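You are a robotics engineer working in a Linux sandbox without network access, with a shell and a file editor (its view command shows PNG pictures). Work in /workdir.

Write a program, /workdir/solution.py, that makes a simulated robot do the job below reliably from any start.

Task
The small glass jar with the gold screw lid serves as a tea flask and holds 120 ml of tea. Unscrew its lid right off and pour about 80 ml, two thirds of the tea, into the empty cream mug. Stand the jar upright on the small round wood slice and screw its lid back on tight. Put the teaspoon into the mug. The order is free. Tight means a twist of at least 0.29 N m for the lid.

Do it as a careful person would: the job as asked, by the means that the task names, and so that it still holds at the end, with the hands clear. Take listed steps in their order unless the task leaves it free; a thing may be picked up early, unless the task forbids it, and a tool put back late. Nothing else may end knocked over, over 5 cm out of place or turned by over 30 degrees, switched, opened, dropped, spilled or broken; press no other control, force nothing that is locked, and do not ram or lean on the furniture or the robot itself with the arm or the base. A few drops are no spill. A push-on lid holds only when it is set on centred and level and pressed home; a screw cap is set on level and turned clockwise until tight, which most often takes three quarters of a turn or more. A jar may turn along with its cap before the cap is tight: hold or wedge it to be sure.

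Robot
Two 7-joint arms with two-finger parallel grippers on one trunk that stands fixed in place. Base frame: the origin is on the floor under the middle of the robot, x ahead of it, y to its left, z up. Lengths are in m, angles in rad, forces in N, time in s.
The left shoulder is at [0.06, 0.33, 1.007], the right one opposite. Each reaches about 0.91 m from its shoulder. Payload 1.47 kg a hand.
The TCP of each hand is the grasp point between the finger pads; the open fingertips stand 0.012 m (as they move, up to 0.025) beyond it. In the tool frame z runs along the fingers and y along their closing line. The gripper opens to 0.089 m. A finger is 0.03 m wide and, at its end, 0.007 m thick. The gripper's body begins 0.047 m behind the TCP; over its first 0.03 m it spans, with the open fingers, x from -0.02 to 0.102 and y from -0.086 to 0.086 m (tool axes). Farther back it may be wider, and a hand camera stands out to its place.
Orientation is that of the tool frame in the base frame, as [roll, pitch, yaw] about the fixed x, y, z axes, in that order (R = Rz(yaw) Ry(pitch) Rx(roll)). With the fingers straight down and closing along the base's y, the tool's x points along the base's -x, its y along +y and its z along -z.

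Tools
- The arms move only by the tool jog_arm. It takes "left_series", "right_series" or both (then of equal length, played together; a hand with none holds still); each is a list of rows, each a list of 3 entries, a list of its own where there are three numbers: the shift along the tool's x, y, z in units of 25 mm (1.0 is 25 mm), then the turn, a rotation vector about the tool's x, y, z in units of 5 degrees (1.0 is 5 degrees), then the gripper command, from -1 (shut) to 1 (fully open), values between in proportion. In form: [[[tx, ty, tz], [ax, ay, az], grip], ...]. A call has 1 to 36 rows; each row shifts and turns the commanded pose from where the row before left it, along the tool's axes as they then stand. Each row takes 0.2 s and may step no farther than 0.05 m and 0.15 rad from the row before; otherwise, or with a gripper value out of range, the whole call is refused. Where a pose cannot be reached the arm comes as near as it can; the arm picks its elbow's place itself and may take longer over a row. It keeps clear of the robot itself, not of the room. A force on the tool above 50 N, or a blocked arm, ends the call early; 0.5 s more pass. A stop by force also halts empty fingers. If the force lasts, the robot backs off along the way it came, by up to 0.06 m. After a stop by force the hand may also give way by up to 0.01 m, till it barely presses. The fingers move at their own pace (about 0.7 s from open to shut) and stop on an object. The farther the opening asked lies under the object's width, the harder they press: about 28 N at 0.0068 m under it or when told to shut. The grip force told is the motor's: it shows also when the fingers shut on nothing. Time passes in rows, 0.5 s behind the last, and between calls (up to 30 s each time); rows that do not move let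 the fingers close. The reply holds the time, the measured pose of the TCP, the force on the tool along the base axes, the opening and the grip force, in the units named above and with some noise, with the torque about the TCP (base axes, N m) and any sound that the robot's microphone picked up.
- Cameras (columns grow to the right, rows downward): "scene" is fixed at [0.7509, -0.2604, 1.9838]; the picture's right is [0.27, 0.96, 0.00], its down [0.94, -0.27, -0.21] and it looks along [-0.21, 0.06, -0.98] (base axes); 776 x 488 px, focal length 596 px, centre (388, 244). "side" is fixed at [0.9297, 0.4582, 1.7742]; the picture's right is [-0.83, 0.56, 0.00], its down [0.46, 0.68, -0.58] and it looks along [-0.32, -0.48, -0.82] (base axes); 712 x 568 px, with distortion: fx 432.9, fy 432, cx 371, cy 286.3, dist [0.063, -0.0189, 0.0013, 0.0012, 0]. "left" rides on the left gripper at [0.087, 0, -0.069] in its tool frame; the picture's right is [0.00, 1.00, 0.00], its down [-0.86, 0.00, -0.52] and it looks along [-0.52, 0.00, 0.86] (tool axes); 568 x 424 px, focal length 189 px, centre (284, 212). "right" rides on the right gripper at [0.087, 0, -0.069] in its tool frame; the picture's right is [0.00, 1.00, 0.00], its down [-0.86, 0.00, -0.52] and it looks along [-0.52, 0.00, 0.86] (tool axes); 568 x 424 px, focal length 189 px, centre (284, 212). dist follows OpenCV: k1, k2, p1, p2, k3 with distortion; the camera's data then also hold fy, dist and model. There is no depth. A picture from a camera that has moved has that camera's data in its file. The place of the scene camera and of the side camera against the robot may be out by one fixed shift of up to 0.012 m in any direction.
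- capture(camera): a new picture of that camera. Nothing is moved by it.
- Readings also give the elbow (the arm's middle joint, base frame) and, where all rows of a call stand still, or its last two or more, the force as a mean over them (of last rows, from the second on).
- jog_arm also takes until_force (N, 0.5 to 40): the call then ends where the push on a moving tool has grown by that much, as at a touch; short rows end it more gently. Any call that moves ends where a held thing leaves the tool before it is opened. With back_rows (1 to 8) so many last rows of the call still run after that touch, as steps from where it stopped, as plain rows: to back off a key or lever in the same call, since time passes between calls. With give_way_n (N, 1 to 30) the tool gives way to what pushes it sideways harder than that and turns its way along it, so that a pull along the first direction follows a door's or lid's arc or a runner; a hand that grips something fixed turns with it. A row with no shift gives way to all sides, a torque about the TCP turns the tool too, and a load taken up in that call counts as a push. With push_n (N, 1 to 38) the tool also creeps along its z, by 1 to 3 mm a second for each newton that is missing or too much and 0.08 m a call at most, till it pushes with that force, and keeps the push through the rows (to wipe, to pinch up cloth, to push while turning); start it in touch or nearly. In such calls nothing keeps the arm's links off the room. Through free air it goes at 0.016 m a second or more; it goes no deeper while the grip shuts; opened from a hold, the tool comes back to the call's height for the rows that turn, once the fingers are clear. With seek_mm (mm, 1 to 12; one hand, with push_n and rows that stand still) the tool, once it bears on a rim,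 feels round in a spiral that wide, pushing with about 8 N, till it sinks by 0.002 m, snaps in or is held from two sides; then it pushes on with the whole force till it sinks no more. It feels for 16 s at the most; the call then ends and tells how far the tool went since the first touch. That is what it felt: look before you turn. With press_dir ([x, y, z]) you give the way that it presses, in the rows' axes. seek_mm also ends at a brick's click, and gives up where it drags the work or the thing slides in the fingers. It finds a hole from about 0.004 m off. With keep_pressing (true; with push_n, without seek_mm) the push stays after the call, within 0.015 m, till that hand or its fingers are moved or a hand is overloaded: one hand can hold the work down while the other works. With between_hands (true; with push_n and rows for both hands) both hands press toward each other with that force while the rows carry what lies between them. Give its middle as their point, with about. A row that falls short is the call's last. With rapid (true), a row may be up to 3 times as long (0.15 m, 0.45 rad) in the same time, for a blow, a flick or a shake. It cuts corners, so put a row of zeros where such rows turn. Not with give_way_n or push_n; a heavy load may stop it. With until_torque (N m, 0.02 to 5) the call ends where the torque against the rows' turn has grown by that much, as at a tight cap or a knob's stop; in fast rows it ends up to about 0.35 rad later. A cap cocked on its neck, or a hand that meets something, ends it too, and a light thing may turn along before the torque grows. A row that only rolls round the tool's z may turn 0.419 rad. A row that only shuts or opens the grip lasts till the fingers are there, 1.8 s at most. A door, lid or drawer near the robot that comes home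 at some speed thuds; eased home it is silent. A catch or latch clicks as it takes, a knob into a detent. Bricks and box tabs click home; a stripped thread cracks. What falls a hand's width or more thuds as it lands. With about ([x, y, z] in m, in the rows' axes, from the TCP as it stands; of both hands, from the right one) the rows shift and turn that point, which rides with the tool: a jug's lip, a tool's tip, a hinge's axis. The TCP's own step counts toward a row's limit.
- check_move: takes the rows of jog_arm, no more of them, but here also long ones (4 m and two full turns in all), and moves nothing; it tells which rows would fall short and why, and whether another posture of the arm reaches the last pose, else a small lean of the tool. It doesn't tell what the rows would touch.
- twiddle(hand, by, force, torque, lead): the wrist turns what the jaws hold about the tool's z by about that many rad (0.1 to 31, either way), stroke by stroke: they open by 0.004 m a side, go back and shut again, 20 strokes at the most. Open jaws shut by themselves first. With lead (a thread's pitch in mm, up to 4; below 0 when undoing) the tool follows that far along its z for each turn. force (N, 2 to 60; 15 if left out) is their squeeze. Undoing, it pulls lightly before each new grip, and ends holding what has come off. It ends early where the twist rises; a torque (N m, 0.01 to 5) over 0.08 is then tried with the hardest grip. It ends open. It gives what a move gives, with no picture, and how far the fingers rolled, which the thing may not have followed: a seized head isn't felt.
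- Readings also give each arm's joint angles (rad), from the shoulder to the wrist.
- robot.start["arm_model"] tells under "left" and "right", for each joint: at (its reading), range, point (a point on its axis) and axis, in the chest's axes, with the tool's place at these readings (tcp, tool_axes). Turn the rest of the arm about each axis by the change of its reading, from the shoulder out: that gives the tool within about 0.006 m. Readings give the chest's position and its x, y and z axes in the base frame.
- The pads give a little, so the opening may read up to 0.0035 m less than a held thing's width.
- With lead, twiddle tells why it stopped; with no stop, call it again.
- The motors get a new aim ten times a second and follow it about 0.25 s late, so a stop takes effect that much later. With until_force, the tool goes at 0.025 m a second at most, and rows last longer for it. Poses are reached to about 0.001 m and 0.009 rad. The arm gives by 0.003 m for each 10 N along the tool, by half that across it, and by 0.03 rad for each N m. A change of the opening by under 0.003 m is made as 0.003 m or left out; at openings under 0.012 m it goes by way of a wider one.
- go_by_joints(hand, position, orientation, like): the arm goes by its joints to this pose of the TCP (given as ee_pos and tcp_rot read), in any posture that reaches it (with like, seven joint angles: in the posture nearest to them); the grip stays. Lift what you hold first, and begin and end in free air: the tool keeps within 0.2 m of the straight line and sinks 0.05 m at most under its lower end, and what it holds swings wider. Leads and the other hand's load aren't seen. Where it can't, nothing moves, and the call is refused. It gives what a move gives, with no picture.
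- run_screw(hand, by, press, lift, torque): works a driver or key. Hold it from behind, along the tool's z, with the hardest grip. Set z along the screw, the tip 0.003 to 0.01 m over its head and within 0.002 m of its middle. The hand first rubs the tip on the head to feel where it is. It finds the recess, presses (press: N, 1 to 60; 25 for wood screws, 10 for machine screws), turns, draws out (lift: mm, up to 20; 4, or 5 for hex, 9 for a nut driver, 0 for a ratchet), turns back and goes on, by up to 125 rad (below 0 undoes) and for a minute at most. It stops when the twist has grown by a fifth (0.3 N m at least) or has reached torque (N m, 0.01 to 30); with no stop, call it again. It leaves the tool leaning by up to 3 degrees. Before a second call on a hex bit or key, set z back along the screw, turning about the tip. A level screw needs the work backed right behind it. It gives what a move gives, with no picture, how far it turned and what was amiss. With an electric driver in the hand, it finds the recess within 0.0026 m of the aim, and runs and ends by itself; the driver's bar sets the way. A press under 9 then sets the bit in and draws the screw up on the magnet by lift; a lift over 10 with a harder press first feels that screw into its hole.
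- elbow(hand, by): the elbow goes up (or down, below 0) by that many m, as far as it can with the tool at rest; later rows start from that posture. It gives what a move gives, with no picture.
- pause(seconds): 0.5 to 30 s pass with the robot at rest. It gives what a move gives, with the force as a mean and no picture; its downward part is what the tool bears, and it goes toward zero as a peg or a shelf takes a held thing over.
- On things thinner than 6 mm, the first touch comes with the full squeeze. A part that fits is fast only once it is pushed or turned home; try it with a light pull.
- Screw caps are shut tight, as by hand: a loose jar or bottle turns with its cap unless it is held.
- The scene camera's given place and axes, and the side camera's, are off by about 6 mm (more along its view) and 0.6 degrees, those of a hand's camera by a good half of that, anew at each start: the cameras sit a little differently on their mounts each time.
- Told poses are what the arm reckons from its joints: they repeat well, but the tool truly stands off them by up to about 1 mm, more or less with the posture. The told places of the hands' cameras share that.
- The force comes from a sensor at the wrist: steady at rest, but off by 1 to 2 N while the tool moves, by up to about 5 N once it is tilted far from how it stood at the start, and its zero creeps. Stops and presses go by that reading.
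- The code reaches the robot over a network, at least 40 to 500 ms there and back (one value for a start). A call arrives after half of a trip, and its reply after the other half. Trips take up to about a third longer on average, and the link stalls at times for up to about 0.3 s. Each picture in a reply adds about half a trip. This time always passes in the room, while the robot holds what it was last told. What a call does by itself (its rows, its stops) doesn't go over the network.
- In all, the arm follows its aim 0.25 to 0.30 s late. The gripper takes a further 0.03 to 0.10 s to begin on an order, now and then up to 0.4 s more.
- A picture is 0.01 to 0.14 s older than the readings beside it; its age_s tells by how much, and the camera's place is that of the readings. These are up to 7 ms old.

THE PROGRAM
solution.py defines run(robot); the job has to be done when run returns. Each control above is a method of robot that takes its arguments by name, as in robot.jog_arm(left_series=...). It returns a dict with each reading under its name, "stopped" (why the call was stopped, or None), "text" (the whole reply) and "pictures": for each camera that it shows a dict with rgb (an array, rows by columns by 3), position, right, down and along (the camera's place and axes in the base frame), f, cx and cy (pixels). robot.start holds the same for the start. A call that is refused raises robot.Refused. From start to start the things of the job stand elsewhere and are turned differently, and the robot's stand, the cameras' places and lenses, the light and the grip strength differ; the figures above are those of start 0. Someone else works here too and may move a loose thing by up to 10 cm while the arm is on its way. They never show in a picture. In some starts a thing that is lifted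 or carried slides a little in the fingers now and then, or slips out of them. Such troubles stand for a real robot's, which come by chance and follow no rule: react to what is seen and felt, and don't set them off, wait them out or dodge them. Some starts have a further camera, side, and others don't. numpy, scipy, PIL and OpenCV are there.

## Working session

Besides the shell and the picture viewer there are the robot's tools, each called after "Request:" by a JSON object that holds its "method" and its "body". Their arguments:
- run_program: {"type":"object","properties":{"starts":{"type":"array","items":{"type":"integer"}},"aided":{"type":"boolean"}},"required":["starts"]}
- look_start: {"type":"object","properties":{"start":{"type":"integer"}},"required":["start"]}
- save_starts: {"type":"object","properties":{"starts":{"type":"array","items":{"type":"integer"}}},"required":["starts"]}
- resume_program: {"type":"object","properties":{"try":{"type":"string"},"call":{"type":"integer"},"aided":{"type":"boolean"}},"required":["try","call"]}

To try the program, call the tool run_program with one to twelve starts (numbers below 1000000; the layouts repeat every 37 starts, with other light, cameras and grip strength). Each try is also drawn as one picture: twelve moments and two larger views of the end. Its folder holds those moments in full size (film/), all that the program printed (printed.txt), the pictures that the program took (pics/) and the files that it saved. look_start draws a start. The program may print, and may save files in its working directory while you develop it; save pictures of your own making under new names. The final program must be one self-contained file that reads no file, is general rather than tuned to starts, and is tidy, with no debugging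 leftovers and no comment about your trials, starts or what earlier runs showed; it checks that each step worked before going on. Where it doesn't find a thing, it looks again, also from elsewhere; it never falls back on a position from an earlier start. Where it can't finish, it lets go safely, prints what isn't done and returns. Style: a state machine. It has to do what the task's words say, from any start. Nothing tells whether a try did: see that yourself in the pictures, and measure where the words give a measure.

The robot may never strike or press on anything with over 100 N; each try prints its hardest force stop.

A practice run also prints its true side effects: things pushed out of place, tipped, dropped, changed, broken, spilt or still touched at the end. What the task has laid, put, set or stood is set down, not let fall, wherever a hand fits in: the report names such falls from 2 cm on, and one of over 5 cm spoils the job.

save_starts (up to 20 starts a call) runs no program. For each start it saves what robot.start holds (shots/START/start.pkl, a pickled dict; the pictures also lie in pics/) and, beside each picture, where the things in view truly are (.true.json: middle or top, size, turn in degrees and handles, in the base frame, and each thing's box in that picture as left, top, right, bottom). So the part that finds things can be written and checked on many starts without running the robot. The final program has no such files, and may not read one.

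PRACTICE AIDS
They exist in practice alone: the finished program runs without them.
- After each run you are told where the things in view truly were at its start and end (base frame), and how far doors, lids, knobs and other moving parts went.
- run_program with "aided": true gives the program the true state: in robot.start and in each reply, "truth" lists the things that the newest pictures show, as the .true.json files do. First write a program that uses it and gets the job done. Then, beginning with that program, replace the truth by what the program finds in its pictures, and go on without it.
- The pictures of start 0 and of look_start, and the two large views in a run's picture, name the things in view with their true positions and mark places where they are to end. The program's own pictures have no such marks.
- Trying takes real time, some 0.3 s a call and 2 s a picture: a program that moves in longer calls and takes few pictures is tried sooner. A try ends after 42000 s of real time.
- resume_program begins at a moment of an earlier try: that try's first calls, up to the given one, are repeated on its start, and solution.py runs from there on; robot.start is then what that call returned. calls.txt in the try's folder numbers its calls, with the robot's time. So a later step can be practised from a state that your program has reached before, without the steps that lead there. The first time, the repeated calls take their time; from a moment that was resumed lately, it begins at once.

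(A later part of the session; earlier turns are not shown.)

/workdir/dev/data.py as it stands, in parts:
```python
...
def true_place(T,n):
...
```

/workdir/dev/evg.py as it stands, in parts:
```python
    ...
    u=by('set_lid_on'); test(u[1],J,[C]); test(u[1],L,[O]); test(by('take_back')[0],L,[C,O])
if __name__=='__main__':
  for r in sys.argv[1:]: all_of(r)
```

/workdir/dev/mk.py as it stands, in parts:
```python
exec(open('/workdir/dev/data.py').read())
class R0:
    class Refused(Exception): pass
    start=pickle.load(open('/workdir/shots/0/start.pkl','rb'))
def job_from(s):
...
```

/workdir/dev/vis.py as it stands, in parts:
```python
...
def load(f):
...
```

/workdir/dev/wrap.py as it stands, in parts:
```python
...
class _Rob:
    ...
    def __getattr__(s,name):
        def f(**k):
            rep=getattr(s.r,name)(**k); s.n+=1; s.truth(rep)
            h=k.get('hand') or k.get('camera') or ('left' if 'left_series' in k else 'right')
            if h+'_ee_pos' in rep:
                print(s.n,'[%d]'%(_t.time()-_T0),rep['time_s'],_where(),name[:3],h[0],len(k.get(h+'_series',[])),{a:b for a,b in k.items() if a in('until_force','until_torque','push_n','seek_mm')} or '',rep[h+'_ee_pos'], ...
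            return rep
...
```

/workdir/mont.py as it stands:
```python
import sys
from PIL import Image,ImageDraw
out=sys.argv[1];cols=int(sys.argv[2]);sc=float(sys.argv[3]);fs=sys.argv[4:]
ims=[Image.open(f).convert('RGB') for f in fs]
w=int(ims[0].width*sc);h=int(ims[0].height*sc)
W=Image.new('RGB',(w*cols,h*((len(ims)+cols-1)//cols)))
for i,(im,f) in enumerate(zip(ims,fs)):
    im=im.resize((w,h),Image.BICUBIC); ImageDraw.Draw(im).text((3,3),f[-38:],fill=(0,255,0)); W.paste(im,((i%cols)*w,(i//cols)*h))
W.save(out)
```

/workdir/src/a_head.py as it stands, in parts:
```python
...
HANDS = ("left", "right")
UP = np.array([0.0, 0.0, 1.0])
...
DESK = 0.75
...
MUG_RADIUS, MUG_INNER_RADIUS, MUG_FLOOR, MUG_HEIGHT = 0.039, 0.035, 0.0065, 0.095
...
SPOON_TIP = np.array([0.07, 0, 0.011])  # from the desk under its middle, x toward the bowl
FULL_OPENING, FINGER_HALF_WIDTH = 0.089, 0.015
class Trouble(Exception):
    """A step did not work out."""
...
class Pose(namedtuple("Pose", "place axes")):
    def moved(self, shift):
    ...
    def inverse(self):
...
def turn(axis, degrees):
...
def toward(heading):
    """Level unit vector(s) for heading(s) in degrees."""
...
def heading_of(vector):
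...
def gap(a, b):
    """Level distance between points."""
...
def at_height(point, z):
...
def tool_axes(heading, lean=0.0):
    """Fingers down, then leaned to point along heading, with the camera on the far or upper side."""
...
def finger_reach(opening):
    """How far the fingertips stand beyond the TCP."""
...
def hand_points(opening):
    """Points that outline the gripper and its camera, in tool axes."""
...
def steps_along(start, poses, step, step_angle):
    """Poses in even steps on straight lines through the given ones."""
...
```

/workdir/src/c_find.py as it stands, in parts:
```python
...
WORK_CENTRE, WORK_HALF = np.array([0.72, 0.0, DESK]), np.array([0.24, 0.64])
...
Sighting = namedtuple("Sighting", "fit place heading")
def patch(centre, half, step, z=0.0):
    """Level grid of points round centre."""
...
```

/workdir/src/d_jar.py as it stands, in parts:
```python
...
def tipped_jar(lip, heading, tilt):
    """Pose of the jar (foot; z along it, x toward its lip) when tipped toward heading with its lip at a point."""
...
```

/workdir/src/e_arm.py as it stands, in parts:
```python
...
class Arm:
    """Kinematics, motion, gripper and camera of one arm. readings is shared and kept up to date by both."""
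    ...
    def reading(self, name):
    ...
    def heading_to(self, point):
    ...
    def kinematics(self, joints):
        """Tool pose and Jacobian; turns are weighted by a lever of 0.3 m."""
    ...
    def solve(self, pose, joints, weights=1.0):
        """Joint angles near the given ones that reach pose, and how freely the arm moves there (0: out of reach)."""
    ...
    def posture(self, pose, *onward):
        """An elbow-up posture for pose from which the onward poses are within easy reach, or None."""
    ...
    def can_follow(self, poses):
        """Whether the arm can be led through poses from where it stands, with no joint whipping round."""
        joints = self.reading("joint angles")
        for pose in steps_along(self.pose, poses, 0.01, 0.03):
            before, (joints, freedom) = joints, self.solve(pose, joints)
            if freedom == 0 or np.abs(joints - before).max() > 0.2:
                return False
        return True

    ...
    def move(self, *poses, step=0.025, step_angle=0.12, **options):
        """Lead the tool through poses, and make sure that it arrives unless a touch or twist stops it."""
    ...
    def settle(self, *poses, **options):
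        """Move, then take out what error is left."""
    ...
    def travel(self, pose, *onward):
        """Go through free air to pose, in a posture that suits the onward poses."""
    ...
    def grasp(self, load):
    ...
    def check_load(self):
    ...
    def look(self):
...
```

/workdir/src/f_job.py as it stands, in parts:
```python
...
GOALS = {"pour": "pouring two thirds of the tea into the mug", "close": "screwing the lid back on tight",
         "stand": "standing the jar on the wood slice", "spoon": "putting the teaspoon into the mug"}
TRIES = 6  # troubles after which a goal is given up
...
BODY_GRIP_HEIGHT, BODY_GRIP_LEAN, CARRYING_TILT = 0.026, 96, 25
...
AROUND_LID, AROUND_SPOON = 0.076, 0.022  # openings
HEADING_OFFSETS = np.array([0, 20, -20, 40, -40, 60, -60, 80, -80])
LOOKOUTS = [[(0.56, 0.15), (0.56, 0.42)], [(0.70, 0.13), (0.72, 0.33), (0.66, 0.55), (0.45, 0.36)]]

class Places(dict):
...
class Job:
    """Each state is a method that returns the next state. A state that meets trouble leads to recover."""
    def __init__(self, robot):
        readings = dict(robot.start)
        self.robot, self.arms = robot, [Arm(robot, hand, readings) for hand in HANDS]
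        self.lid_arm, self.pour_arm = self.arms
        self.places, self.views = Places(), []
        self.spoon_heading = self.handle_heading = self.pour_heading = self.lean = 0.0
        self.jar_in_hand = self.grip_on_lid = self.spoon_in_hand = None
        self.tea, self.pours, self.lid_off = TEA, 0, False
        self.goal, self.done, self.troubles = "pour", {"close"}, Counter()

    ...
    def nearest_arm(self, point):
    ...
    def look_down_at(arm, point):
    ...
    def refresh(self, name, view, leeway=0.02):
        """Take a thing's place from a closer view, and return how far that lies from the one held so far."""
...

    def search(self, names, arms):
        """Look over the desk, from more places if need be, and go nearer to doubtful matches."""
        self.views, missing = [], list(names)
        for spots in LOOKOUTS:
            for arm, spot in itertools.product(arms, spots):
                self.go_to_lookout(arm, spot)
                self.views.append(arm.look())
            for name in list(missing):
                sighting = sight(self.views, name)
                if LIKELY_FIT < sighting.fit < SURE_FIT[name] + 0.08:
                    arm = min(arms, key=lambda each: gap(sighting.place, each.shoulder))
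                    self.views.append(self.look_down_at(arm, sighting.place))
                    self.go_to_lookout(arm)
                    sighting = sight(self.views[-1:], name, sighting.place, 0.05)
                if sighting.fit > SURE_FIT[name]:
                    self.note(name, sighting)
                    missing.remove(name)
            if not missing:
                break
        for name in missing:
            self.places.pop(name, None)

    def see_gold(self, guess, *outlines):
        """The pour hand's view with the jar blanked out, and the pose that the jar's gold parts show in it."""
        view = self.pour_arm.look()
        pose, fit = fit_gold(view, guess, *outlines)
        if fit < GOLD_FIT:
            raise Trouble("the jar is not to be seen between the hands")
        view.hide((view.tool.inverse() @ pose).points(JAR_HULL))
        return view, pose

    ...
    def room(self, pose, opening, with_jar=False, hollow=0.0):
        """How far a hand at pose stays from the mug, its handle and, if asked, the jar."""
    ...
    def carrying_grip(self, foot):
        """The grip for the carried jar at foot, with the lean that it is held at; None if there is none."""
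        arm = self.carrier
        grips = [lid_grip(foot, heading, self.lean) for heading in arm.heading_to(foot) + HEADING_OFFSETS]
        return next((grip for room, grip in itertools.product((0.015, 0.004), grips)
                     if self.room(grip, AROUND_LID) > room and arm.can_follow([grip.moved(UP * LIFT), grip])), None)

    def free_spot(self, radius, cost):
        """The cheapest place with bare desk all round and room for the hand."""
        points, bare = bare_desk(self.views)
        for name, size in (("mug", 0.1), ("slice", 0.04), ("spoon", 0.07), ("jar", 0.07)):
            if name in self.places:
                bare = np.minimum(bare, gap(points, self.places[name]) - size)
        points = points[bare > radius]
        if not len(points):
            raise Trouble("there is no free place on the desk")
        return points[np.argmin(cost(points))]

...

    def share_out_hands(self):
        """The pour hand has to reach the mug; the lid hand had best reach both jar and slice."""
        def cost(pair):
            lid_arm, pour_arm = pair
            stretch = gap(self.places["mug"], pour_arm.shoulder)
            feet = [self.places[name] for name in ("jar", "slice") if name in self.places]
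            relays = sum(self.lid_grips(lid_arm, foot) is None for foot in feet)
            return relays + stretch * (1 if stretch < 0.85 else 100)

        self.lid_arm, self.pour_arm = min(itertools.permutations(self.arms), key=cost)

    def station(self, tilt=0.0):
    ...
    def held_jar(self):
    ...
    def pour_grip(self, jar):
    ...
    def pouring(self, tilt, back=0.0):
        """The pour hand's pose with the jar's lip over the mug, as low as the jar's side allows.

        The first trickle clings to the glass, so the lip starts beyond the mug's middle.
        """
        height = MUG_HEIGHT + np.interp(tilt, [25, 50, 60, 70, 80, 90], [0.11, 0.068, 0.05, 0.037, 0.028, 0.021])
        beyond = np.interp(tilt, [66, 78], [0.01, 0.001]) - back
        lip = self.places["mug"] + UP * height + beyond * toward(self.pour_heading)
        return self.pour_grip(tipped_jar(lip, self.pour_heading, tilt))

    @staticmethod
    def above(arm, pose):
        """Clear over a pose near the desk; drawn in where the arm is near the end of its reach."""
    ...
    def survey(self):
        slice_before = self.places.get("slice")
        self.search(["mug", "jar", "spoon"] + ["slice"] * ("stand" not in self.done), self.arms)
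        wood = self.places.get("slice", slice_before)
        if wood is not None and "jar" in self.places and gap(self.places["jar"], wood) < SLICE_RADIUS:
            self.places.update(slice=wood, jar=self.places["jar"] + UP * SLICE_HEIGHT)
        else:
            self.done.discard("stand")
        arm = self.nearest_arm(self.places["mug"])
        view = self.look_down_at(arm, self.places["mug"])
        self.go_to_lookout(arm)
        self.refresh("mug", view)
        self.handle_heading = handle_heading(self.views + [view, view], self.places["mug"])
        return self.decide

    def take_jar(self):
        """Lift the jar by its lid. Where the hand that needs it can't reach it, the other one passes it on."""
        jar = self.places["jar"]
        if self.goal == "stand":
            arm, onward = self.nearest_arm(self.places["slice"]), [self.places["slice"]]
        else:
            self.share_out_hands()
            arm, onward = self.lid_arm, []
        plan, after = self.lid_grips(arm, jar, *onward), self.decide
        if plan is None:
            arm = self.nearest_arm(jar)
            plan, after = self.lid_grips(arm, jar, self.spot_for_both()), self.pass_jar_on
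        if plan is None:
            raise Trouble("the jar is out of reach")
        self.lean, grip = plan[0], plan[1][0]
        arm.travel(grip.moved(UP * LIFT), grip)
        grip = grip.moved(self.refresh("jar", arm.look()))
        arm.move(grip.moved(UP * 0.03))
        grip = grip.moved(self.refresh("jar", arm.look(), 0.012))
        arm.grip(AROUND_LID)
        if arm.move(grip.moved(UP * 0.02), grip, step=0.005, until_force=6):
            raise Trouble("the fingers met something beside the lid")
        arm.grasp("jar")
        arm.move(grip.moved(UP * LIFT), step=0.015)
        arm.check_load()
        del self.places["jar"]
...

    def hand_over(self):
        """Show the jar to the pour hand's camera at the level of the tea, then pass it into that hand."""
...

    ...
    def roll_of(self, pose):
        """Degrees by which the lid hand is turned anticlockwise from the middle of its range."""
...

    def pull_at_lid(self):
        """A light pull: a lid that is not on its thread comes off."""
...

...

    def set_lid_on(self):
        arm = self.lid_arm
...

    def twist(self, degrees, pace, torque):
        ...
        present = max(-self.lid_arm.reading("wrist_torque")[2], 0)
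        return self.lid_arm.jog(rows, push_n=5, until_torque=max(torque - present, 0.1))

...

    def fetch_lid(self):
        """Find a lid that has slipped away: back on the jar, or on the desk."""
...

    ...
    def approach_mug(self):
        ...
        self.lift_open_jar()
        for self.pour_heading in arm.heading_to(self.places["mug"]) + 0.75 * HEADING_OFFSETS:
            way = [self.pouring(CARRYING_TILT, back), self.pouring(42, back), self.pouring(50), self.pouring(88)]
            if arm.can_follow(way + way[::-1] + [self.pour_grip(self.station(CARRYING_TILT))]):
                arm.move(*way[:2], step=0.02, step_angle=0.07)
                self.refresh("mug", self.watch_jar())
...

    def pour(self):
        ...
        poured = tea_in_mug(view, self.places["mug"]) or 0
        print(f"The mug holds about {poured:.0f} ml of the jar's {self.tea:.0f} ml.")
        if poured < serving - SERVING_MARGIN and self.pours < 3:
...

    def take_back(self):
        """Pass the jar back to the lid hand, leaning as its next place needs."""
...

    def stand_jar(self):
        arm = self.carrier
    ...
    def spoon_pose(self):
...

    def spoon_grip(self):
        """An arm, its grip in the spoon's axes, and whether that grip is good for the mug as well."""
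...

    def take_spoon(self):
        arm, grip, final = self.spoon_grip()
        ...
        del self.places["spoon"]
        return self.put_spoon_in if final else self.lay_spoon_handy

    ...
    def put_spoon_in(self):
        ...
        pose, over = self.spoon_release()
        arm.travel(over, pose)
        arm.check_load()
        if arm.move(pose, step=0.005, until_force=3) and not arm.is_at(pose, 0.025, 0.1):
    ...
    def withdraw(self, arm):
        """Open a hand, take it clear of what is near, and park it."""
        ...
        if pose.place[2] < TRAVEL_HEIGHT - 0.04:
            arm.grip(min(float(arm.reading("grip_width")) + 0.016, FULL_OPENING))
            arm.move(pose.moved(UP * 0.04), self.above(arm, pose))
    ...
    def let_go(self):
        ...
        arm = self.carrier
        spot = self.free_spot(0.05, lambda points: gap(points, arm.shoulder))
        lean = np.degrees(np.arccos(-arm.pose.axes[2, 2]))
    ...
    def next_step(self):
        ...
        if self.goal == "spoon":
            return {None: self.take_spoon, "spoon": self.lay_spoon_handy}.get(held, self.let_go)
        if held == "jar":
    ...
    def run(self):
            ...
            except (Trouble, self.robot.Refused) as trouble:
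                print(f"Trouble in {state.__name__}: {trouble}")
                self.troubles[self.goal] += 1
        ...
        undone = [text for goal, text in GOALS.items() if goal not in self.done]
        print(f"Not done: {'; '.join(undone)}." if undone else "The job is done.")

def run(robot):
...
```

```bash
cd /workdir; cp -r src /tmp/src_018; python3 - <<'E'
import re
p='src/f_job.py'; s=open(p).read()
def rep(a,b):
    global s
    assert s.count(a)==1,(s.count(a),a); s=s.replace(a,b)
rep("""self.pour_heading = self.lean = 0.0
        self.jar_in_hand = self.grip_on_lid = self.spoon_in_hand = None""","""self.pour_heading = self.pour_roll = self.lean = 0.0
        self.jar_in_hand = self.grip_on_lid = self.grip_on_spoon = self.spoon_rest = None""")
rep("""        The first trickle clings to the glass, so the lip starts beyond the mug's middle.
""","""        The first trickle clings to the glass, so the lip starts beyond the mug's middle.
        Rolling the hand round to the jar's side takes it to a far mug.
""")
rep("""        return self.pour_grip(tipped_jar(lip, self.pour_heading, tilt))
""","""        jar = tipped_jar(lip, self.pour_heading, tilt)
        return self.pour_grip(Pose(jar.place, jar.axes @ turn(UP, self.pour_roll)))
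""")
rep("""        for self.pour_heading in arm.heading_to(self.places["mug"]) + 0.75 * HEADING_OFFSETS:
            way = [self.pouring(CARRYING_TILT, back), self.pouring(42, back), self.pouring(50), self.pouring(88)]
            if arm.can_follow(way + way[::-1] + [self.pour_grip(self.station(CARRYING_TILT))]):
""","""        for self.pour_roll, offset in itertools.product(arm.side * POUR_ROLLS, 0.75 * HEADING_OFFSETS):
            self.pour_heading = arm.heading_to(self.places["mug"]) + offset - 1.5 * self.pour_roll
            way = [self.pouring(CARRYING_TILT, back), self.pouring(42, back), self.pouring(50), self.pouring(88)]
            if (arm.posture(way[-1]) is not None
                    and arm.can_follow(way + way[::-1] + [self.pour_grip(self.station(CARRYING_TILT))])):
""")
rep("""LOOKOUTS = [""","""POUR_ROLLS = np.array([0, 20, -20, 32, -32, 45, -45])
LOOKOUTS = [""")
a=s.index("    def spoon_grip(self):"); b=s.index("        arm.travel(over, pose)\n        arm.check_load()")
s=s[:a]+'''    def spoon_grips(self, arm, for_mug):
        """The grips (in the spoon's axes) that an arm can take, best first. Only some of them suit the mug."""
        headings, rolls = ((180,), (0, 6, -6)) if for_mug else ((180, 0), range(-24, 25, 6))
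        options = itertools.product(headings, (0, 8, 16, 24, 32, -10, -20), rolls)
        for heading, lean, roll in sorted(options, key=lambda option: abs(option[1]) + 3 * abs(option[2])):
            axes = turn([1, 0, 0], roll) @ tool_axes(heading, lean)
            lowest = FINGER_HALF_WIDTH * abs(axes[2, 0]) + 0.01 * abs(axes[2, 1])
            grip = Pose([-0.021 if for_mug else -0.005, 0, lowest] - finger_reach(AROUND_SPOON) * axes[:, 2], axes)
            if self.can_reach_down(arm, self.spoon_pose() @ grip):
                yield grip

    def can_reach_down(self, arm, pose):
        return (self.room(pose, AROUND_SPOON, with_jar=True) > 0.006
                and arm.posture(self.above(arm, pose), pose.moved(UP * 0.05), pose) is not None)

    def handy_place(self, arm, grip):
        """The tool pose that lays the spoon ready for a hand that reaches the mug; None if there is none."""
        taker = arm if gap(self.places["mug"], arm.shoulder) < 0.8 else self.nearest_arm(self.places["mug"])
        spot = self.free_spot(0.08, arm, taker)
        headings = taker.heading_to(spot) + 180 + np.r_[HEADING_OFFSETS, 120, -120, 180]
        poses = (Pose(spot, turn(UP, heading)) @ grip for heading in headings)
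        return next((pose for pose in poses if self.can_reach_down(arm, pose)), None)

    def spoon_release(self, arm, grip):
        """The tool pose that has the spoon deepest in the mug, slanting as it will lean, and one over it; or None."""
        mug = self.places["mug"]
        for drop, off, slant in itertools.product(np.arange(0.006, 0.04, 0.003), (0, 25, -25, 50, -50), (26, 21, 16)):
            heading = arm.heading_to(mug) + off
            axes = turn(UP, heading + 180) @ turn([0, 1, 0], 90 - slant)
            tip = mug - 0.022 * toward(heading) + UP * (MUG_FLOOR + drop)
            pose = Pose(tip - axes @ SPOON_TIP, axes) @ grip
            over = pose.moved(UP * (MUG_HEIGHT + 0.03) + 0.015 * toward(heading))
            if self.room(pose, 0.014, True, MUG_INNER_RADIUS) > 0.004 and arm.posture(over, pose) is not None:
                return pose, over
        return None

    def spoon_plan(self):
        """An arm, its grip and, if that grip can't take the spoon into the mug, where to lay it for a better one."""
        arms = sorted(self.arms, key=lambda each: gap(self.places["spoon"], each.shoulder))
        for arm in arms:
            for grip in self.spoon_grips(arm, for_mug=True):
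                if self.spoon_release(arm, grip):
                    return arm, grip, None
        for grip in self.spoon_grips(arms[0], for_mug=False):
            handy = self.handy_place(arms[0], grip)
            if handy:
                return arms[0], grip, handy
        raise Trouble("the spoon can't be reached")

    def take_spoon(self):
        arm, self.grip_on_spoon, handy = self.spoon_plan()
        pose = self.spoon_pose() @ self.grip_on_spoon
        arm.travel(self.above(arm, pose), pose)
        self.refresh("spoon", arm.look())
        pose = self.spoon_pose() @ self.grip_on_spoon
        arm.asked_opening = AROUND_SPOON
        arm.settle(pose.moved(UP * 0.05), pose.moved(UP * 0.02))
        if not arm.move(pose.moved(-UP * 0.006), step=0.0015, until_force=3):
            raise Trouble("the fingers did not find the desk")
        arm.move(arm.pose.moved(UP * 0.0005))
        self.spoon_rest = handy or pose
        arm.grasp("spoon")
        arm.move(pose.moved(UP * 0.05), self.above(arm, pose), step=0.015)
        arm.check_load()
        return self.lay_spoon_down if handy else self.put_spoon_in

    def lay_spoon_down(self):
        arm, pose = self.carrier, self.spoon_rest
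        self.troubles["spoon"] += 1
        arm.travel(self.above(arm, pose), pose)
        arm.move(pose.moved(UP * 0.05), pose.moved(UP * 0.02))
        arm.move(pose.moved(-UP * 0.004), step=0.002, until_force=3)
        self.withdraw(arm)
        return self.survey

    def put_spoon_in(self):
        arm = self.carrier
        self.refresh("mug", self.look_down_at(arm, self.places["mug"]), 0.15)
        release = self.spoon_release(arm, self.grip_on_spoon)
        if release is None:
            raise Trouble("the mug is out of reach with the spoon")
        pose, over = release
'''+s[b:]
a=s.index("    def free_spot(self"); b=s.index("    def share_out_hands")
s=s[:a]+'''    def free_spot(self, radius, *arms):
        """The place nearest to these arms with bare desk all round and room for the hand."""
        points, bare = self.desk_map
        for name, size in (("mug", 0.1), ("slice", 0.04), ("spoon", 0.07), ("jar", 0.07)):
            if name in self.places:
                bare = np.minimum(bare, gap(points, self.places[name]) - size)
        points = points[bare > radius]
        if not len(points):
            raise Trouble("there is no free place on the desk")
        return points[np.argmin(np.max([gap(points, arm.shoulder) for arm in arms], axis=0))]

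    def spot_for_both(self):
        return self.free_spot(0.055, *self.arms)

'''+s[b:]
rep("self.free_spot(0.05, lambda points: gap(points, arm.shoulder))","self.free_spot(0.05, arm)")
rep("self.places, self.views = Places(), []","self.places, self.desk_map = Places(), None")
rep('''        """Look over the desk, from more places if need be, and go nearer to doubtful matches."""
        self.views, missing = [], list(names)''','''        """Look over the desk, from more places if need be, and go nearer to doubtful matches. Returns the views."""
        views, missing = [], list(names)''')
a=s.index("    def search("); b=s.index("    def see_gold")
s=s[:a]+s[a:b].replace("self.views","views").replace("self.places.pop(name, None)\n","self.places.pop(name, None)\n        return views\n")+s[b:]
rep('''        self.search(["mug", "jar", "spoon"] + ["slice"] * ("stand" not in self.done), self.arms)
''','''        views = self.search(["mug", "jar", "spoon"] + ["slice"] * ("stand" not in self.done), self.arms)
        self.desk_map = bare_desk(views)
''')
rep("handle_heading(self.views + [view, view]","handle_heading(views + [view, view]")
assert 'self.views' not in s
rep('"spoon": self.lay_spoon_handy}','"spoon": self.lay_spoon_down}')
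rep('''        arm = self.carrier
        spot = self.free_spot(0.05, arm)''','''        arm = self.carrier
        if arm.holding == "spoon":
            return self.lay_spoon_down
        spot = self.free_spot(0.05, arm)''')
open(p,'w').write(s)
E
cat > dev/mock.py <<'E'
"""Kinematic mock: planning feasibility + state machine logic, no pictures."""
exec(open('/workdir/dev/data.py').read())
import random, traceback, builtins
START=pickle.load(open('/workdir/shots/0/start.pkl','rb')); LS=pickle.load(open('/workdir/dev/layouts.pkl','rb'))
def stack():
    f=sys._getframe(); n=[]
    while f:
        if isinstance(f.f_locals.get('self'),Job): n.append(f.f_code.co_name)
        f=f.f_back
    return n
class V:
    def __init__(s,arm): s.tool=arm.pose; s.place=arm.pose.points(arm.mount)
    def hide(s,p): pass
class Mock:
    class Refused(Exception): pass
    def __init__(s,w,fault=0,seed=0):
        s.start=START; s.w=w; s.fault=fault; s.rng=random.Random(seed); s.log=[]; s.held={}; s.lid_on=True; s.n=0; s.minfree=1; s.states=[]; s.poured=0
    def arm(s,h): return s.job.arms[HANDS.index(h)]
    def reply(s,a,q,w=None,stopped=None):
        s.n+=1; assert s.n<5000,'endless'
        st=[x for x in stack() if x!='run'][-1]
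        if not s.states or s.states[-1]!=st+a.hand[0].upper() and s.states[-1][:-1]!=st: s.states.append(st+a.hand[0].upper())
        p=a.kinematics(q)[0]; h=a.hand
        r={h+'_ee_pos':p.place,h+'_tcp_rot':Rotation.from_matrix(p.axes).as_euler('xyz'),h+'_joint angles':q,'stopped':stopped}
        if w is not None: r[h+'_grip_width']=w
        if h in s.held and s.held[h][0]!='glass' and s.rng.random()<s.fault and not (s.held[h][0]=='lid' and s.lid_on):
            k=s.held.pop(h)[0]; r[h+'_grip_width']=0.0; s.log.append('SLIP '+k)
            if not (k=='jar' and s.held): s.w[k]=np.array([np.clip(p.place[0],0.62,0.75),p.place[1],DESK])
        return r
    def go_by_joints(s,hand,position,like,orientation):
        if s.rng.random()<s.fault: raise s.Refused('fault')
        return s.reply(s.arm(hand),np.array(like))
    def jog_arm(s,**k):
        h='left' if 'left_series' in k else 'right'; a=s.arm(h); p=a.pose; q=a.reading('joint angles'); st=stack(); w=None
        if s.rng.random()<s.fault: return s.reply(a,q,None,'blocked (fault)')
        g=(k[h+'_series'][0][2]+1)/2*FULL_OPENING
        if g>0:
            w=g
            if h in s.held:
                kind,rel=s.held.pop(h); at=p@rel
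                if kind in('jar','spoon') and not s.held and 'put_spoon_in' not in st:
                    s.w[kind]=at_height(at.place,DESK)
                    if at.place[2]>DESK+0.02: s.log.append('DROPPED '+kind)
                    if kind=='spoon': s.w['sh']=heading_of(at.axes[:,0])
                if kind=='glass' and not s.held and p.place[2]>0.85: s.log.append('DROPPED glass')
                if kind=='lid' and not s.lid_on:
                    if 'tighten' in st: s.lid_on=True
                    elif p.place[2]>0.85: s.log.append('DROPPED lid')
        elif h not in s.held and float(a.reading('grip_width'))>0.001:
            kind='spoon' if 'take_spoon' in st else 'glass' if 'hand_over' in st else 'jar' if {'take_jar','take_back'}&set(st) else 'lid'
            at=Pose(s.w.pop(kind),turn(UP,s.w['sh'] if kind=='spoon' else 0)) if kind in s.w else s.job.station()
            s.held[h]=(kind,p.inverse()@at); w={'spoon':0.008,'glass':0.066}.get(kind,0.057)
        for t,r,_ in k[h+'_series']:
            n=p@Pose(np.array(t)*0.025,Rotation.from_rotvec(np.radians(5*np.array(r))).as_matrix())
            assert np.linalg.norm(t)*0.025<=0.05 and np.radians(5*np.linalg.norm(r))<=0.15
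            for m in steps_along(p,[n],0.02,0.06): q,f=a.solve(m,q)
            if f<s.minfree: s.minfree,s.minat=f,st[-2]
            p=n
            if 'until_torque' in k and a is s.job.lid_arm and s.job.roll_of(p)<-110: return s.reply(a,q,w,'asked')
            if 'until_force' in k:
                kind,rel=s.held.get(h,(None,None))
                if ('pull_at_lid' in st and 'tighten' in st or 'set_lid_on' in st and p.place[2]<(s.job.held_jar()@s.job.grip_on_lid).place[2]+0.001
                    or p.points(hand_points(g))[:,2].min()<DESK+0.0005 or kind in('jar','glass') and (p@rel).place[2]<DESK+0.001+0.008*('stand_jar' in st)): return s.reply(a,q,w,'asked')
        if 'pull_at_lid' in st: s.lid_on=False
        return s.reply(a,q,w)
Arm.look=lambda a:V(a)
mount_error=lambda v:np.zeros(3)
def sight(views,name,centre=WORK_CENTRE,half=WORK_HALF):
    w=M.w
    if name not in w or M.rng.random()<3*M.fault or np.any(np.abs(w[name]-centre)[:2]>half) or name=='slice' and 'jar' in w and gap(w['jar'],w['slice'])<0.02: return Sighting(0.1,np.array(centre),0)
    return Sighting(0.9,at_height(w[name],centre[2]),w['sh'])
handle_heading=lambda v,m:M.w['hh']
fit_gold=lambda v,g,*o:(g,0.1 if M.rng.random()<3*M.fault or (o==(lid_outline,) and not M.lid_on) else 0.6)
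tea_in_jar=lambda *a:120; tea_in_mug=lambda *a:80; spoon_in_mug=lambda *a:0.1 if 'spoon' in M.w else 0.9
def bare_desk(views):
    P=patch(WORK_CENTRE,WORK_HALF,0.005,DESK).reshape(-1,3); b=np.minimum(P[:,0]-M.w['edge'],0.96-P[:,0])
    for n,r in(('mug',0.06),('jar',0.05),('slice',0.03),('dish',0.05)):
        if n in M.w: b=np.minimum(b,gap(P,M.w[n])-r)
    return P,b
def print(*a): M.log.append(' '.join(map(str,a)))
def world(k):
    T=LS[k%37]; w={n:true_place(T,n) for n in('jar','mug','slice','spoon')}; w['sh']=T['teaspoon']['yaw']; w['hh']=T['mug']['yaw']
    w['edge']=min(0.65,min(w[n][0] for n in('jar','mug','slice','spoon'))-0.06)
    if k>=37:
        r=np.random.default_rng(k)
        while 1:
            v={n:w[n]+np.r_[r.uniform(-0.02,0.04),r.uniform(-0.06,0.06),0] for n in('jar','mug','slice','spoon')}
            if all(gap(v[a],v[b])>(0.14 if 'mug' in(a,b) or 'spoon' in (a,b) else 0.1) for a,b in itertools.combinations(v,2)): break
        w.update(v,sh=r.uniform(-180,180),hh=r.uniform(-180,180))
    return w
def trial(k,fault=0):
    global M
    M=Mock(world(k),fault,k); M.job=j=Job(M); t=time.time(); w0=dict(M.w)
    try: j.run()
    except Exception: M.log.append('CRASH '+traceback.format_exc()[-700:])
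    notes=[f'{n}x {l}' for l,n in Counter(l for l in M.log if not l.startswith(('The mug holds','The job is done'))).items()]
    extra=[x for x in M.states if x[:-1] in('pass_jar_on','lay_spoon_down','let_go','fetch_lid')]
    return dict(k=k,notes=notes,extra=extra,roll=j.pour_roll,free=(round(M.minfree,3),M.minat),t=round(time.time()-t),states=M.states,pour=j.pour_arm.hand[0],d={n:[round(gap(w0[n],a.shoulder),2) for a in j.arms] for n in('jar','mug','slice','spoon')})
if __name__=='__main__':
    from multiprocessing import Pool
    a,b=int(sys.argv[1]),int(sys.argv[2]); fault=float(sys.argv[3]) if len(sys.argv)>3 else 0
    with Pool() as P: R=P.starmap(trial,[(k,fault) for k in range(a,b)],1)
    for r in R:
        if fault:
            bad=[n for n in r['notes'] if any(x in n for x in('CRASH','DROPPED','Not done'))]
            if bad: builtins.print(r['k'],r['notes'] if len(sys.argv)>4 else bad)
        elif r['notes'] or r['extra'] or r['roll'] or r['free'][0]<0.03: builtins.print(r['k'],r['pour'],'roll',r['roll'],r['free'],r['t'],'s',*r['extra'],*r['notes'],str(r['d']).replace('np.float64','') if r['notes'] else '')
E
nproc; time python3 dev/mock.py 0 37 2>&1 | sed 's/np.float64//g'
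```

```text
2
1 l roll 0.0 (0.0, 'approach_mug') 2 s 
2 l roll 0.0 ((0.013), 'hand_over') 2 s 
3 r roll -0.0 ((0.034), 'set_lid_on') 9 s pass_jar_onR lay_spoon_downL 
4 l roll 0.0 ((0.01), 'pour') 5 s pass_jar_onR 
5 r roll -20.0 ((0.032), 'pour') 31 s pass_jar_onR pass_jar_onL lay_spoon_downL lay_spoon_downL lay_spoon_downL 
6 l roll 0.0 ((0.014), 'hand_over') 1 s 
9 l roll 0.0 ((0.013), 'hand_over') 1 s 
10 l roll 0.0 ((0.013), 'hand_over') 1 s 
11 r roll -0.0 ((0.027), 'pour') 3 s 
12 l roll 20.0 ((0.013), 'hand_over') 2 s 
13 l roll 0.0 (0.0, 'approach_mug') 2 s 
14 l roll 20.0 ((0.013), 'hand_over') 3 s 
15 l roll 0.0 ((0.006), 'pour') 1 s 
16 l roll 0.0 ((0.007), 'pour') 4 s lay_spoon_downL 
17 l roll 0.0 ((0.01), 'pour') 5 s pass_jar_onR 
18 l roll 0.0 ((0.006), 'pour') 1 s 
20 l roll 0.0 ((0.013), 'hand_over') 3 s 
21 l roll 32.0 ((0.034), 'unscrew') 4 s 
23 l roll 0.0 (0.0, 'approach_mug') 2 s 
24 r roll -20.0 ((0.036), 'set_lid_on') 2 s 
26 l roll 0.0 (0.0, 'put_spoon_in') 2 s 
27 l roll 0.0 ((0.013), 'hand_over') 4 s 
28 l roll 0.0 ((0.013), 'hand_over') 2 s 
29 l roll 0.0 ((0.013), 'hand_over') 2 s 
30 l roll 0.0 ((0.013), 'hand_over') 3 s 
31 l roll 0.0 ((0.005), 'pour') 2 s 
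32 l roll 20.0 ((0.035), 'set_lid_on') 3 s 
33 l roll 0.0 ((0.02), 'pour') 3 s 
34 l roll 0.0 ((0.013), 'hand_over') 2 s 
35 l roll 20.0 ((0.035), 'unscrew') 3 s 
36 l roll 0.0 ((0.02), 'pour') 2 s 
real	1m6.284s
user	2m9.449s
sys	0m0.123s
```

```bash
cd /workdir; cat > /tmp/t.py <<'E'
__name__='x'
exec(open('/workdir/dev/mock.py').read())
P=builtins.print
sp=Job.spoon_plan
def sp2(self):
    P('spoon',self.places['spoon'],round(self.spoon_heading),[(round(gap(self.places['spoon'],a.shoulder),2),len(list(self.spoon_grips(a,True)))) for a in self.arms],'mug',self.places['mug'],'jar',self.places.get('jar'),'edge',M.w['edge'])
    r=sp(self); P('  ',r[0].hand,r[1].axes[:,2],r[2] and r[2].place); return r
Job.spoon_plan=sp2
for k in map(int,sys.argv[1:]): r=trial(k); P(r['states'],r['notes'])
E
python3 /tmp/t.py 5 3 16
```

```text
spoon [0.742 0.174 0.75 ] -18 [(np.float64(0.7), 4), (np.float64(0.85), 0)] mug [ 0.849 -0.183  0.75 ] jar [ 0.75  -0.363  0.758] edge 0.65
   left [ 0.276  0.    -0.961] [0.732 0.011 0.778]
spoon [ 0.735 -0.     0.75 ] -74 [(np.float64(0.75), 5), (np.float64(0.75), 0)] mug [ 0.849 -0.183  0.75 ] jar [ 0.75  -0.363  0.758] edge 0.65
   left [ 0.276  0.    -0.961] [0.738 0.161 0.778]
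spoon [0.735 0.15  0.75 ] -105 [(np.float64(0.7), 13), (np.float64(0.83), 0)] mug [ 0.849 -0.183  0.75 ] jar [ 0.75  -0.363  0.758] edge 0.65
   left [ 0.174 -0.    -0.985] [0.727 0.    0.777]
spoon [ 0.735 -0.005  0.75 ] -34 [(np.float64(0.75), 4), (np.float64(0.75), 3)] mug [ 0.849 -0.183  0.75 ] jar [ 0.75  -0.363  0.758] edge 0.65
   right [ 0.342 -0.    -0.94 ] None
['calibrateL', 'surveyL', 'take_jarR', 'pass_jar_onR', 'take_jarL', 'hand_overL', 'unscrewL', 'approach_mugL', 'pourR', 'set_lid_onR', 'tightenL', 'take_backR', 'pass_jar_onL', 'take_jarR', 'stand_jarR', 'take_spoonL', 'lay_spoon_downL', 'surveyL', 'take_spoonL', 'lay_spoon_downL', 'surveyL', 'take_spoonL', 'lay_spoon_downL', 'surveyL', 'take_spoonR', 'put_spoon_inR'] []
spoon [0.759 0.122 0.75 ] -179 [(np.float64(0.73), 10), (np.float64(0.83), 0)] mug [ 0.839 -0.174  0.75 ] jar [ 0.67  -0.233  0.758] edge 0.6100000000000001
   left [-0.139  0.    -0.99 ] [ 0.696 -0.014  0.777]
spoon [ 0.695 -0.015  0.75 ] -154 [(np.float64(0.72), 9), (np.float64(0.71), 12)] mug [ 0.839 -0.174  0.75 ] jar [ 0.67  -0.233  0.758] edge 0.6100000000000001
   right [-0.139  0.    -0.99 ] None
['calibrateL', 'surveyL', 'take_jarR', 'pass_jar_onR', 'take_jarL', 'hand_overL', 'unscrewL', 'approach_mugL', 'pourR', 'set_lid_onR', 'tightenL', 'take_backR', 'stand_jarL', 'take_spoonL', 'lay_spoon_downL', 'surveyL', 'take_spoonR', 'put_spoon_inR'] []
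spoon [0.819 0.167 0.75 ] 92 [(np.float64(0.78), 0), (np.float64(0.91), 0)] mug [0.714 0.254 0.75 ] jar [ 0.647 -0.229  0.758] edge 0.587
   left [ 0.    -0.309 -0.951] [0.676 0.423 0.777]
spoon [0.67 0.43 0.75] -171 [(np.float64(0.62), 15), (np.float64(0.97), 0)] mug [0.714 0.254 0.75 ] jar [ 0.647 -0.229  0.758] edge 0.587
   left [ 0.  0. -1.] None
['calibrateL', 'surveyL', 'take_jarR', 'hand_overR', 'unscrewR', 'approach_mugR', 'pourL', 'set_lid_onL', 'tightenR', 'take_backL', 'stand_jarR', 'take_spoonL', 'lay_spoon_downL', 'surveyL', 'take_spoonL', 'put_spoon_inL'] []
```

```bash
cd /workdir; python3 mont.py /tmp/m.png 2 0.9 shots/5/pics/*scene.png shots/3/pics/*scene.png
```

```text
(no output)
```

View /tmp/m.png

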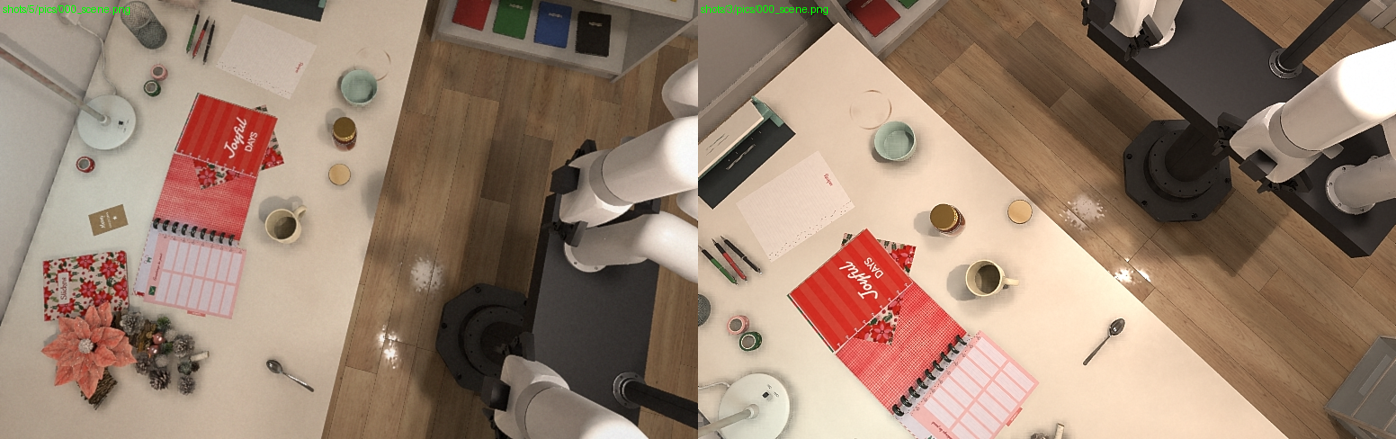

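```bash
cd /workdir; cat > dev/ed.py <<'E'
class Ed:
    def __init__(s,p): s.p='/workdir/src/'+p; s.s=open(s.p).read()
    def rep(s,a,b):
        assert s.s.count(a)==1,(s.s.count(a),a); s.s=s.s.replace(a,b); s.save()
    def between(s,a,b,new):
        i=s.s.index(a); j=s.s.index(b,i); s.s=s.s[:i]+new+s.s[j:]; s.save()
    def save(s): open(s.p,'w').write(s.s)
E
python3 - <<'E'
exec(open('/workdir/dev/ed.py').read())
e=Ed('f_job.py')
e.rep("def spoon_grips(self, arm, for_mug):","def spoon_grips(self, arm, spoon, for_mug):")
e.rep("if self.can_reach_down(arm, self.spoon_pose() @ grip):","if self.can_reach_down(arm, spoon @ grip):")
e.rep("""        poses = (Pose(spot, turn(UP, heading)) @ grip for heading in headings)
        return next((pose for pose in poses if self.can_reach_down(arm, pose)), None)
""","""        spoons = (Pose(spot, turn(UP, heading)) for heading in headings)
        return next((spoon @ grip for spoon in spoons if self.can_reach_down(arm, spoon @ grip)
                     and any(self.spoon_grips(taker, spoon, for_mug=True))), None)
""")
e.rep("np.r_[HEADING_OFFSETS, 120, -120, 180]","np.array(sorted(range(-160, 181, 20), key=abs))")
e.rep("self.spoon_grips(arm, for_mug=True)","self.spoon_grips(arm, self.spoon_pose(), for_mug=True)")
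e.rep("self.spoon_grips(arms[0], for_mug=False)","self.spoon_grips(arms[0], self.spoon_pose(), for_mug=False)")
E
python3 /tmp/t.py 5 | cut -c1-250 | sed 's/np.float64//g'; time python3 dev/mock.py 37 150 2>&1 | sed 's/np.float64//g' | grep -E 'Trouble|CRASH|Not done|DROP' | cut -c1-420
```

```text
['calibrateL', 'surveyL', 'take_jarR', 'pass_jar_onR', 'take_jarL', 'hand_overL', 'unscrewL', 'approach_mugL', 'pourR', 'set_lid_onR', 'tightenL', 'take_backR', 'pass_jar_onL', 'take_jarR', 'stand_jarR'] ['1x CRASH line 701, in run\n    state = state
real	3m33.601s
user	7m1.322s
sys	0m0.166s
```

```bash
cd /workdir; python3 /tmp/t.py 5 | sed 's/np.float64//g' | tail -c 900; python3 dev/mock.py 37 43 2>&1 | tail | cut -c1-300
```

```text
r_onR', 'take_jarL', 'hand_overL', 'unscrewL', 'approach_mugL', 'pourR', 'set_lid_onR', 'tightenL', 'take_backR', 'pass_jar_onL', 'take_jarR', 'stand_jarR'] ['1x CRASH line 701, in run\n    state = state()\n  File "/workdir/src/f_job.py", line 584, in take_spoon\n    arm, self.grip_on_spoon, handy = self.spoon_plan()\n                                     ~~~~~~~~~~~~~~~^^\n  File "/tmp/t.py", line 6, in sp2\n    P(\'spoon\',self.places[\'spoon\'],round(self.spoon_heading),[(round(gap(self.places[\'spoon\'],a.shoulder),2),len(list(self.spoon_grips(a,True)))) for a in self.arms],\'mug\',self.places[\'mug\'],\'jar\',self.places.get(\'jar\'),\'edge\',M.w[\'edge\'])\n                                                                                                                      ~~~~~~~~~~~~~~~~^^^^^^^^\nTypeError: Job.spoon_grips() missing 1 required positional argument: \'for_mug\'\n']
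37 l roll 0.0 (np.float64(0.028), 'pour') 4 s 
38 l roll 0.0 (0.0, 'approach_mug') 2 s 
39 l roll 0.0 (np.float64(0.013), 'hand_over') 3 s 
40 r roll -0.0 (np.float64(0.034), 'set_lid_on') 14 s pass_jar_onR lay_spoon_downL 
41 l roll 0.0 (np.float64(0.005), 'pour') 6 s pass_jar_onR 
42 r roll -32.0 (np.float64(0.035), 'set_lid_on') 18 s pass_jar_onR pass_jar_onL lay_spoon_downL 
```

```bash
cd /workdir; time timeout 560 python3 dev/mock.py 200 300 0.01 2>&1 | sed 's/np.float64//g' | cut -c1-900
```

```text
207 ['1x DROPPED lid']
223 ['1x DROPPED lid']
227 ['1x Not done: putting the teaspoon into the mug.']
231 ['1x DROPPED lid']
244 ['1x DROPPED lid']
264 ['1x DROPPED lid']
275 ['1x CRASH Traceback (most recent call last):\n  File "/workdir/dev/mock.py", line 94, in trial\n    try: j.run()\n         ~~~~~^^\n  File "/workdir/src/f_job.py", line 701, in run\n    state = state()\n  File "/workdir/src/f_job.py", line 521, in stand_jar\n    self.check_still_covered("slice", self.look_past_jar())\n                                      ~~~~~~~~~~~~~~~~~~^^\n  File "/workdir/src/f_job.py", line 123, in look_past_jar\n    view = self.carrier.look()\n           ^^^^^^^^^^^^^^^^^\nAttributeError: \'NoneType\' object has no attribute \'look\'\n']
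276 ['1x CRASH Traceback (most recent call last):\n  File "/workdir/dev/mock.py", line 94, in trial\n    try: j.run()\n         ~~~~~^^\n  File "/workdir/src/f_job.py", line 701, in run\n    state = state()\n  File "/workdir/src/f_job.py", line 509, in pass_jar_on\n    self.set_jar_down(grip, foot)\n    ~~~~~~~~~~~~~~~~~^^^^^^^^^^^^\n  File "/workdir/src/f_job.py", line 492, in set_jar_down\n    if not arm.move(grip.moved(-UP * 0.02), step=0.002, until_force=4):\n           ^^^^^^^^\nAttributeError: \'NoneType\' object has no attribute \'move\'\n']
277 ['1x DROPPED lid']
283 ['1x Not done: putting the teaspoon into the mug.']
real	5m34.804s
user	10m56.190s
sys	0m0.218s
```

```bash
cd /workdir; cat > /tmp/t2.py <<'E'
__name__='x'
exec(open('/workdir/dev/mock.py').read())
for k in map(int,sys.argv[2:]): r=trial(k,float(sys.argv[1])); builtins.print(k,' '.join(r['states'][2:]),'\n   ',' | '.join(x.replace('Trouble in ','') for x in M.log))
E
python3 /tmp/t2.py 0.01 207 223 227 231 283 | cut -c1-900
```

```text
207 take_jarR hand_overR unscrewR approach_mugR pourL set_lid_onL tightenR take_backL recoverL stand_jarR take_spoonL put_spoon_inL 
    The mug holds about 80 ml of the jar's 120 ml. | set_lid_on: the jar is not to be seen between the hands | SLIP lid | DROPPED lid | take_back: blocked (fault) | The job is done.
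223 take_jarR hand_overR unscrewR approach_mugR pourL set_lid_onL tightenR take_backL stand_jarR take_spoonL put_spoon_inL 
    unscrew: the jar is not to be seen between the hands | The mug holds about 80 ml of the jar's 120 ml. | set_lid_on: the jar is not to be seen between the hands | SLIP lid | DROPPED lid | The job is done.
227 take_jarR pass_jar_onR recoverR pass_jar_onR take_jarL hand_overL unscrewL approach_mugL pourR set_lid_onR tightenL take_backR pass_jar_onL recoverR pass_jar_onL take_jarR stand_jarR recoverR surveyL recoverR surveyL recoverR surveyL recoverR surveyL recoverR surveyL recoverR surveyL 
    pass_jar_on: blocked (fault) | The mug holds about 80 ml of the jar's 120 ml. | pass_jar_on: blocked (fault) | take_spoon: the spoon can't be reached | take_spoon: the spoon can't be reached | take_spoon: the spoon can't be reached | take_spoon: the spoon can't be reached | take_spoon: the spoon can't be reached | take_spoon: the spoon can't be reached | Not done: putting the teaspoon into the mug.
231 take_jarR hand_overR unscrewR approach_mugR pourL approach_mugR pourL set_lid_onL tightenR take_backL stand_jarR take_spoonL put_spoon_inL 
    pour: the jar is not to be seen between the hands | The mug holds about 80 ml of the jar's 120 ml. | SLIP lid | DROPPED lid | The job is done.
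283 take_jarR hand_overR unscrewR approach_mugR pourL set_lid_onL tightenR take_backL stand_jarR take_spoonL put_spoon_inL recoverL surveyL recoverL surveyL recoverL surveyL recoverL surveyL recoverL surveyL recoverL surveyL 
    The mug holds about 80 ml of the jar's 120 ml. | tighten: the jar is not to be seen between the hands | take_back: blocked (fault) | put_spoon_in: blocked (fault) | take_spoon: the spoon has not been found | take_spoon: the spoon has not been found | take_spoon: the spoon has not been found | take_spoon: the spoon has not been found | take_spoon: the spoon has not been found | Not done: putting the teaspoon into the mug.
```

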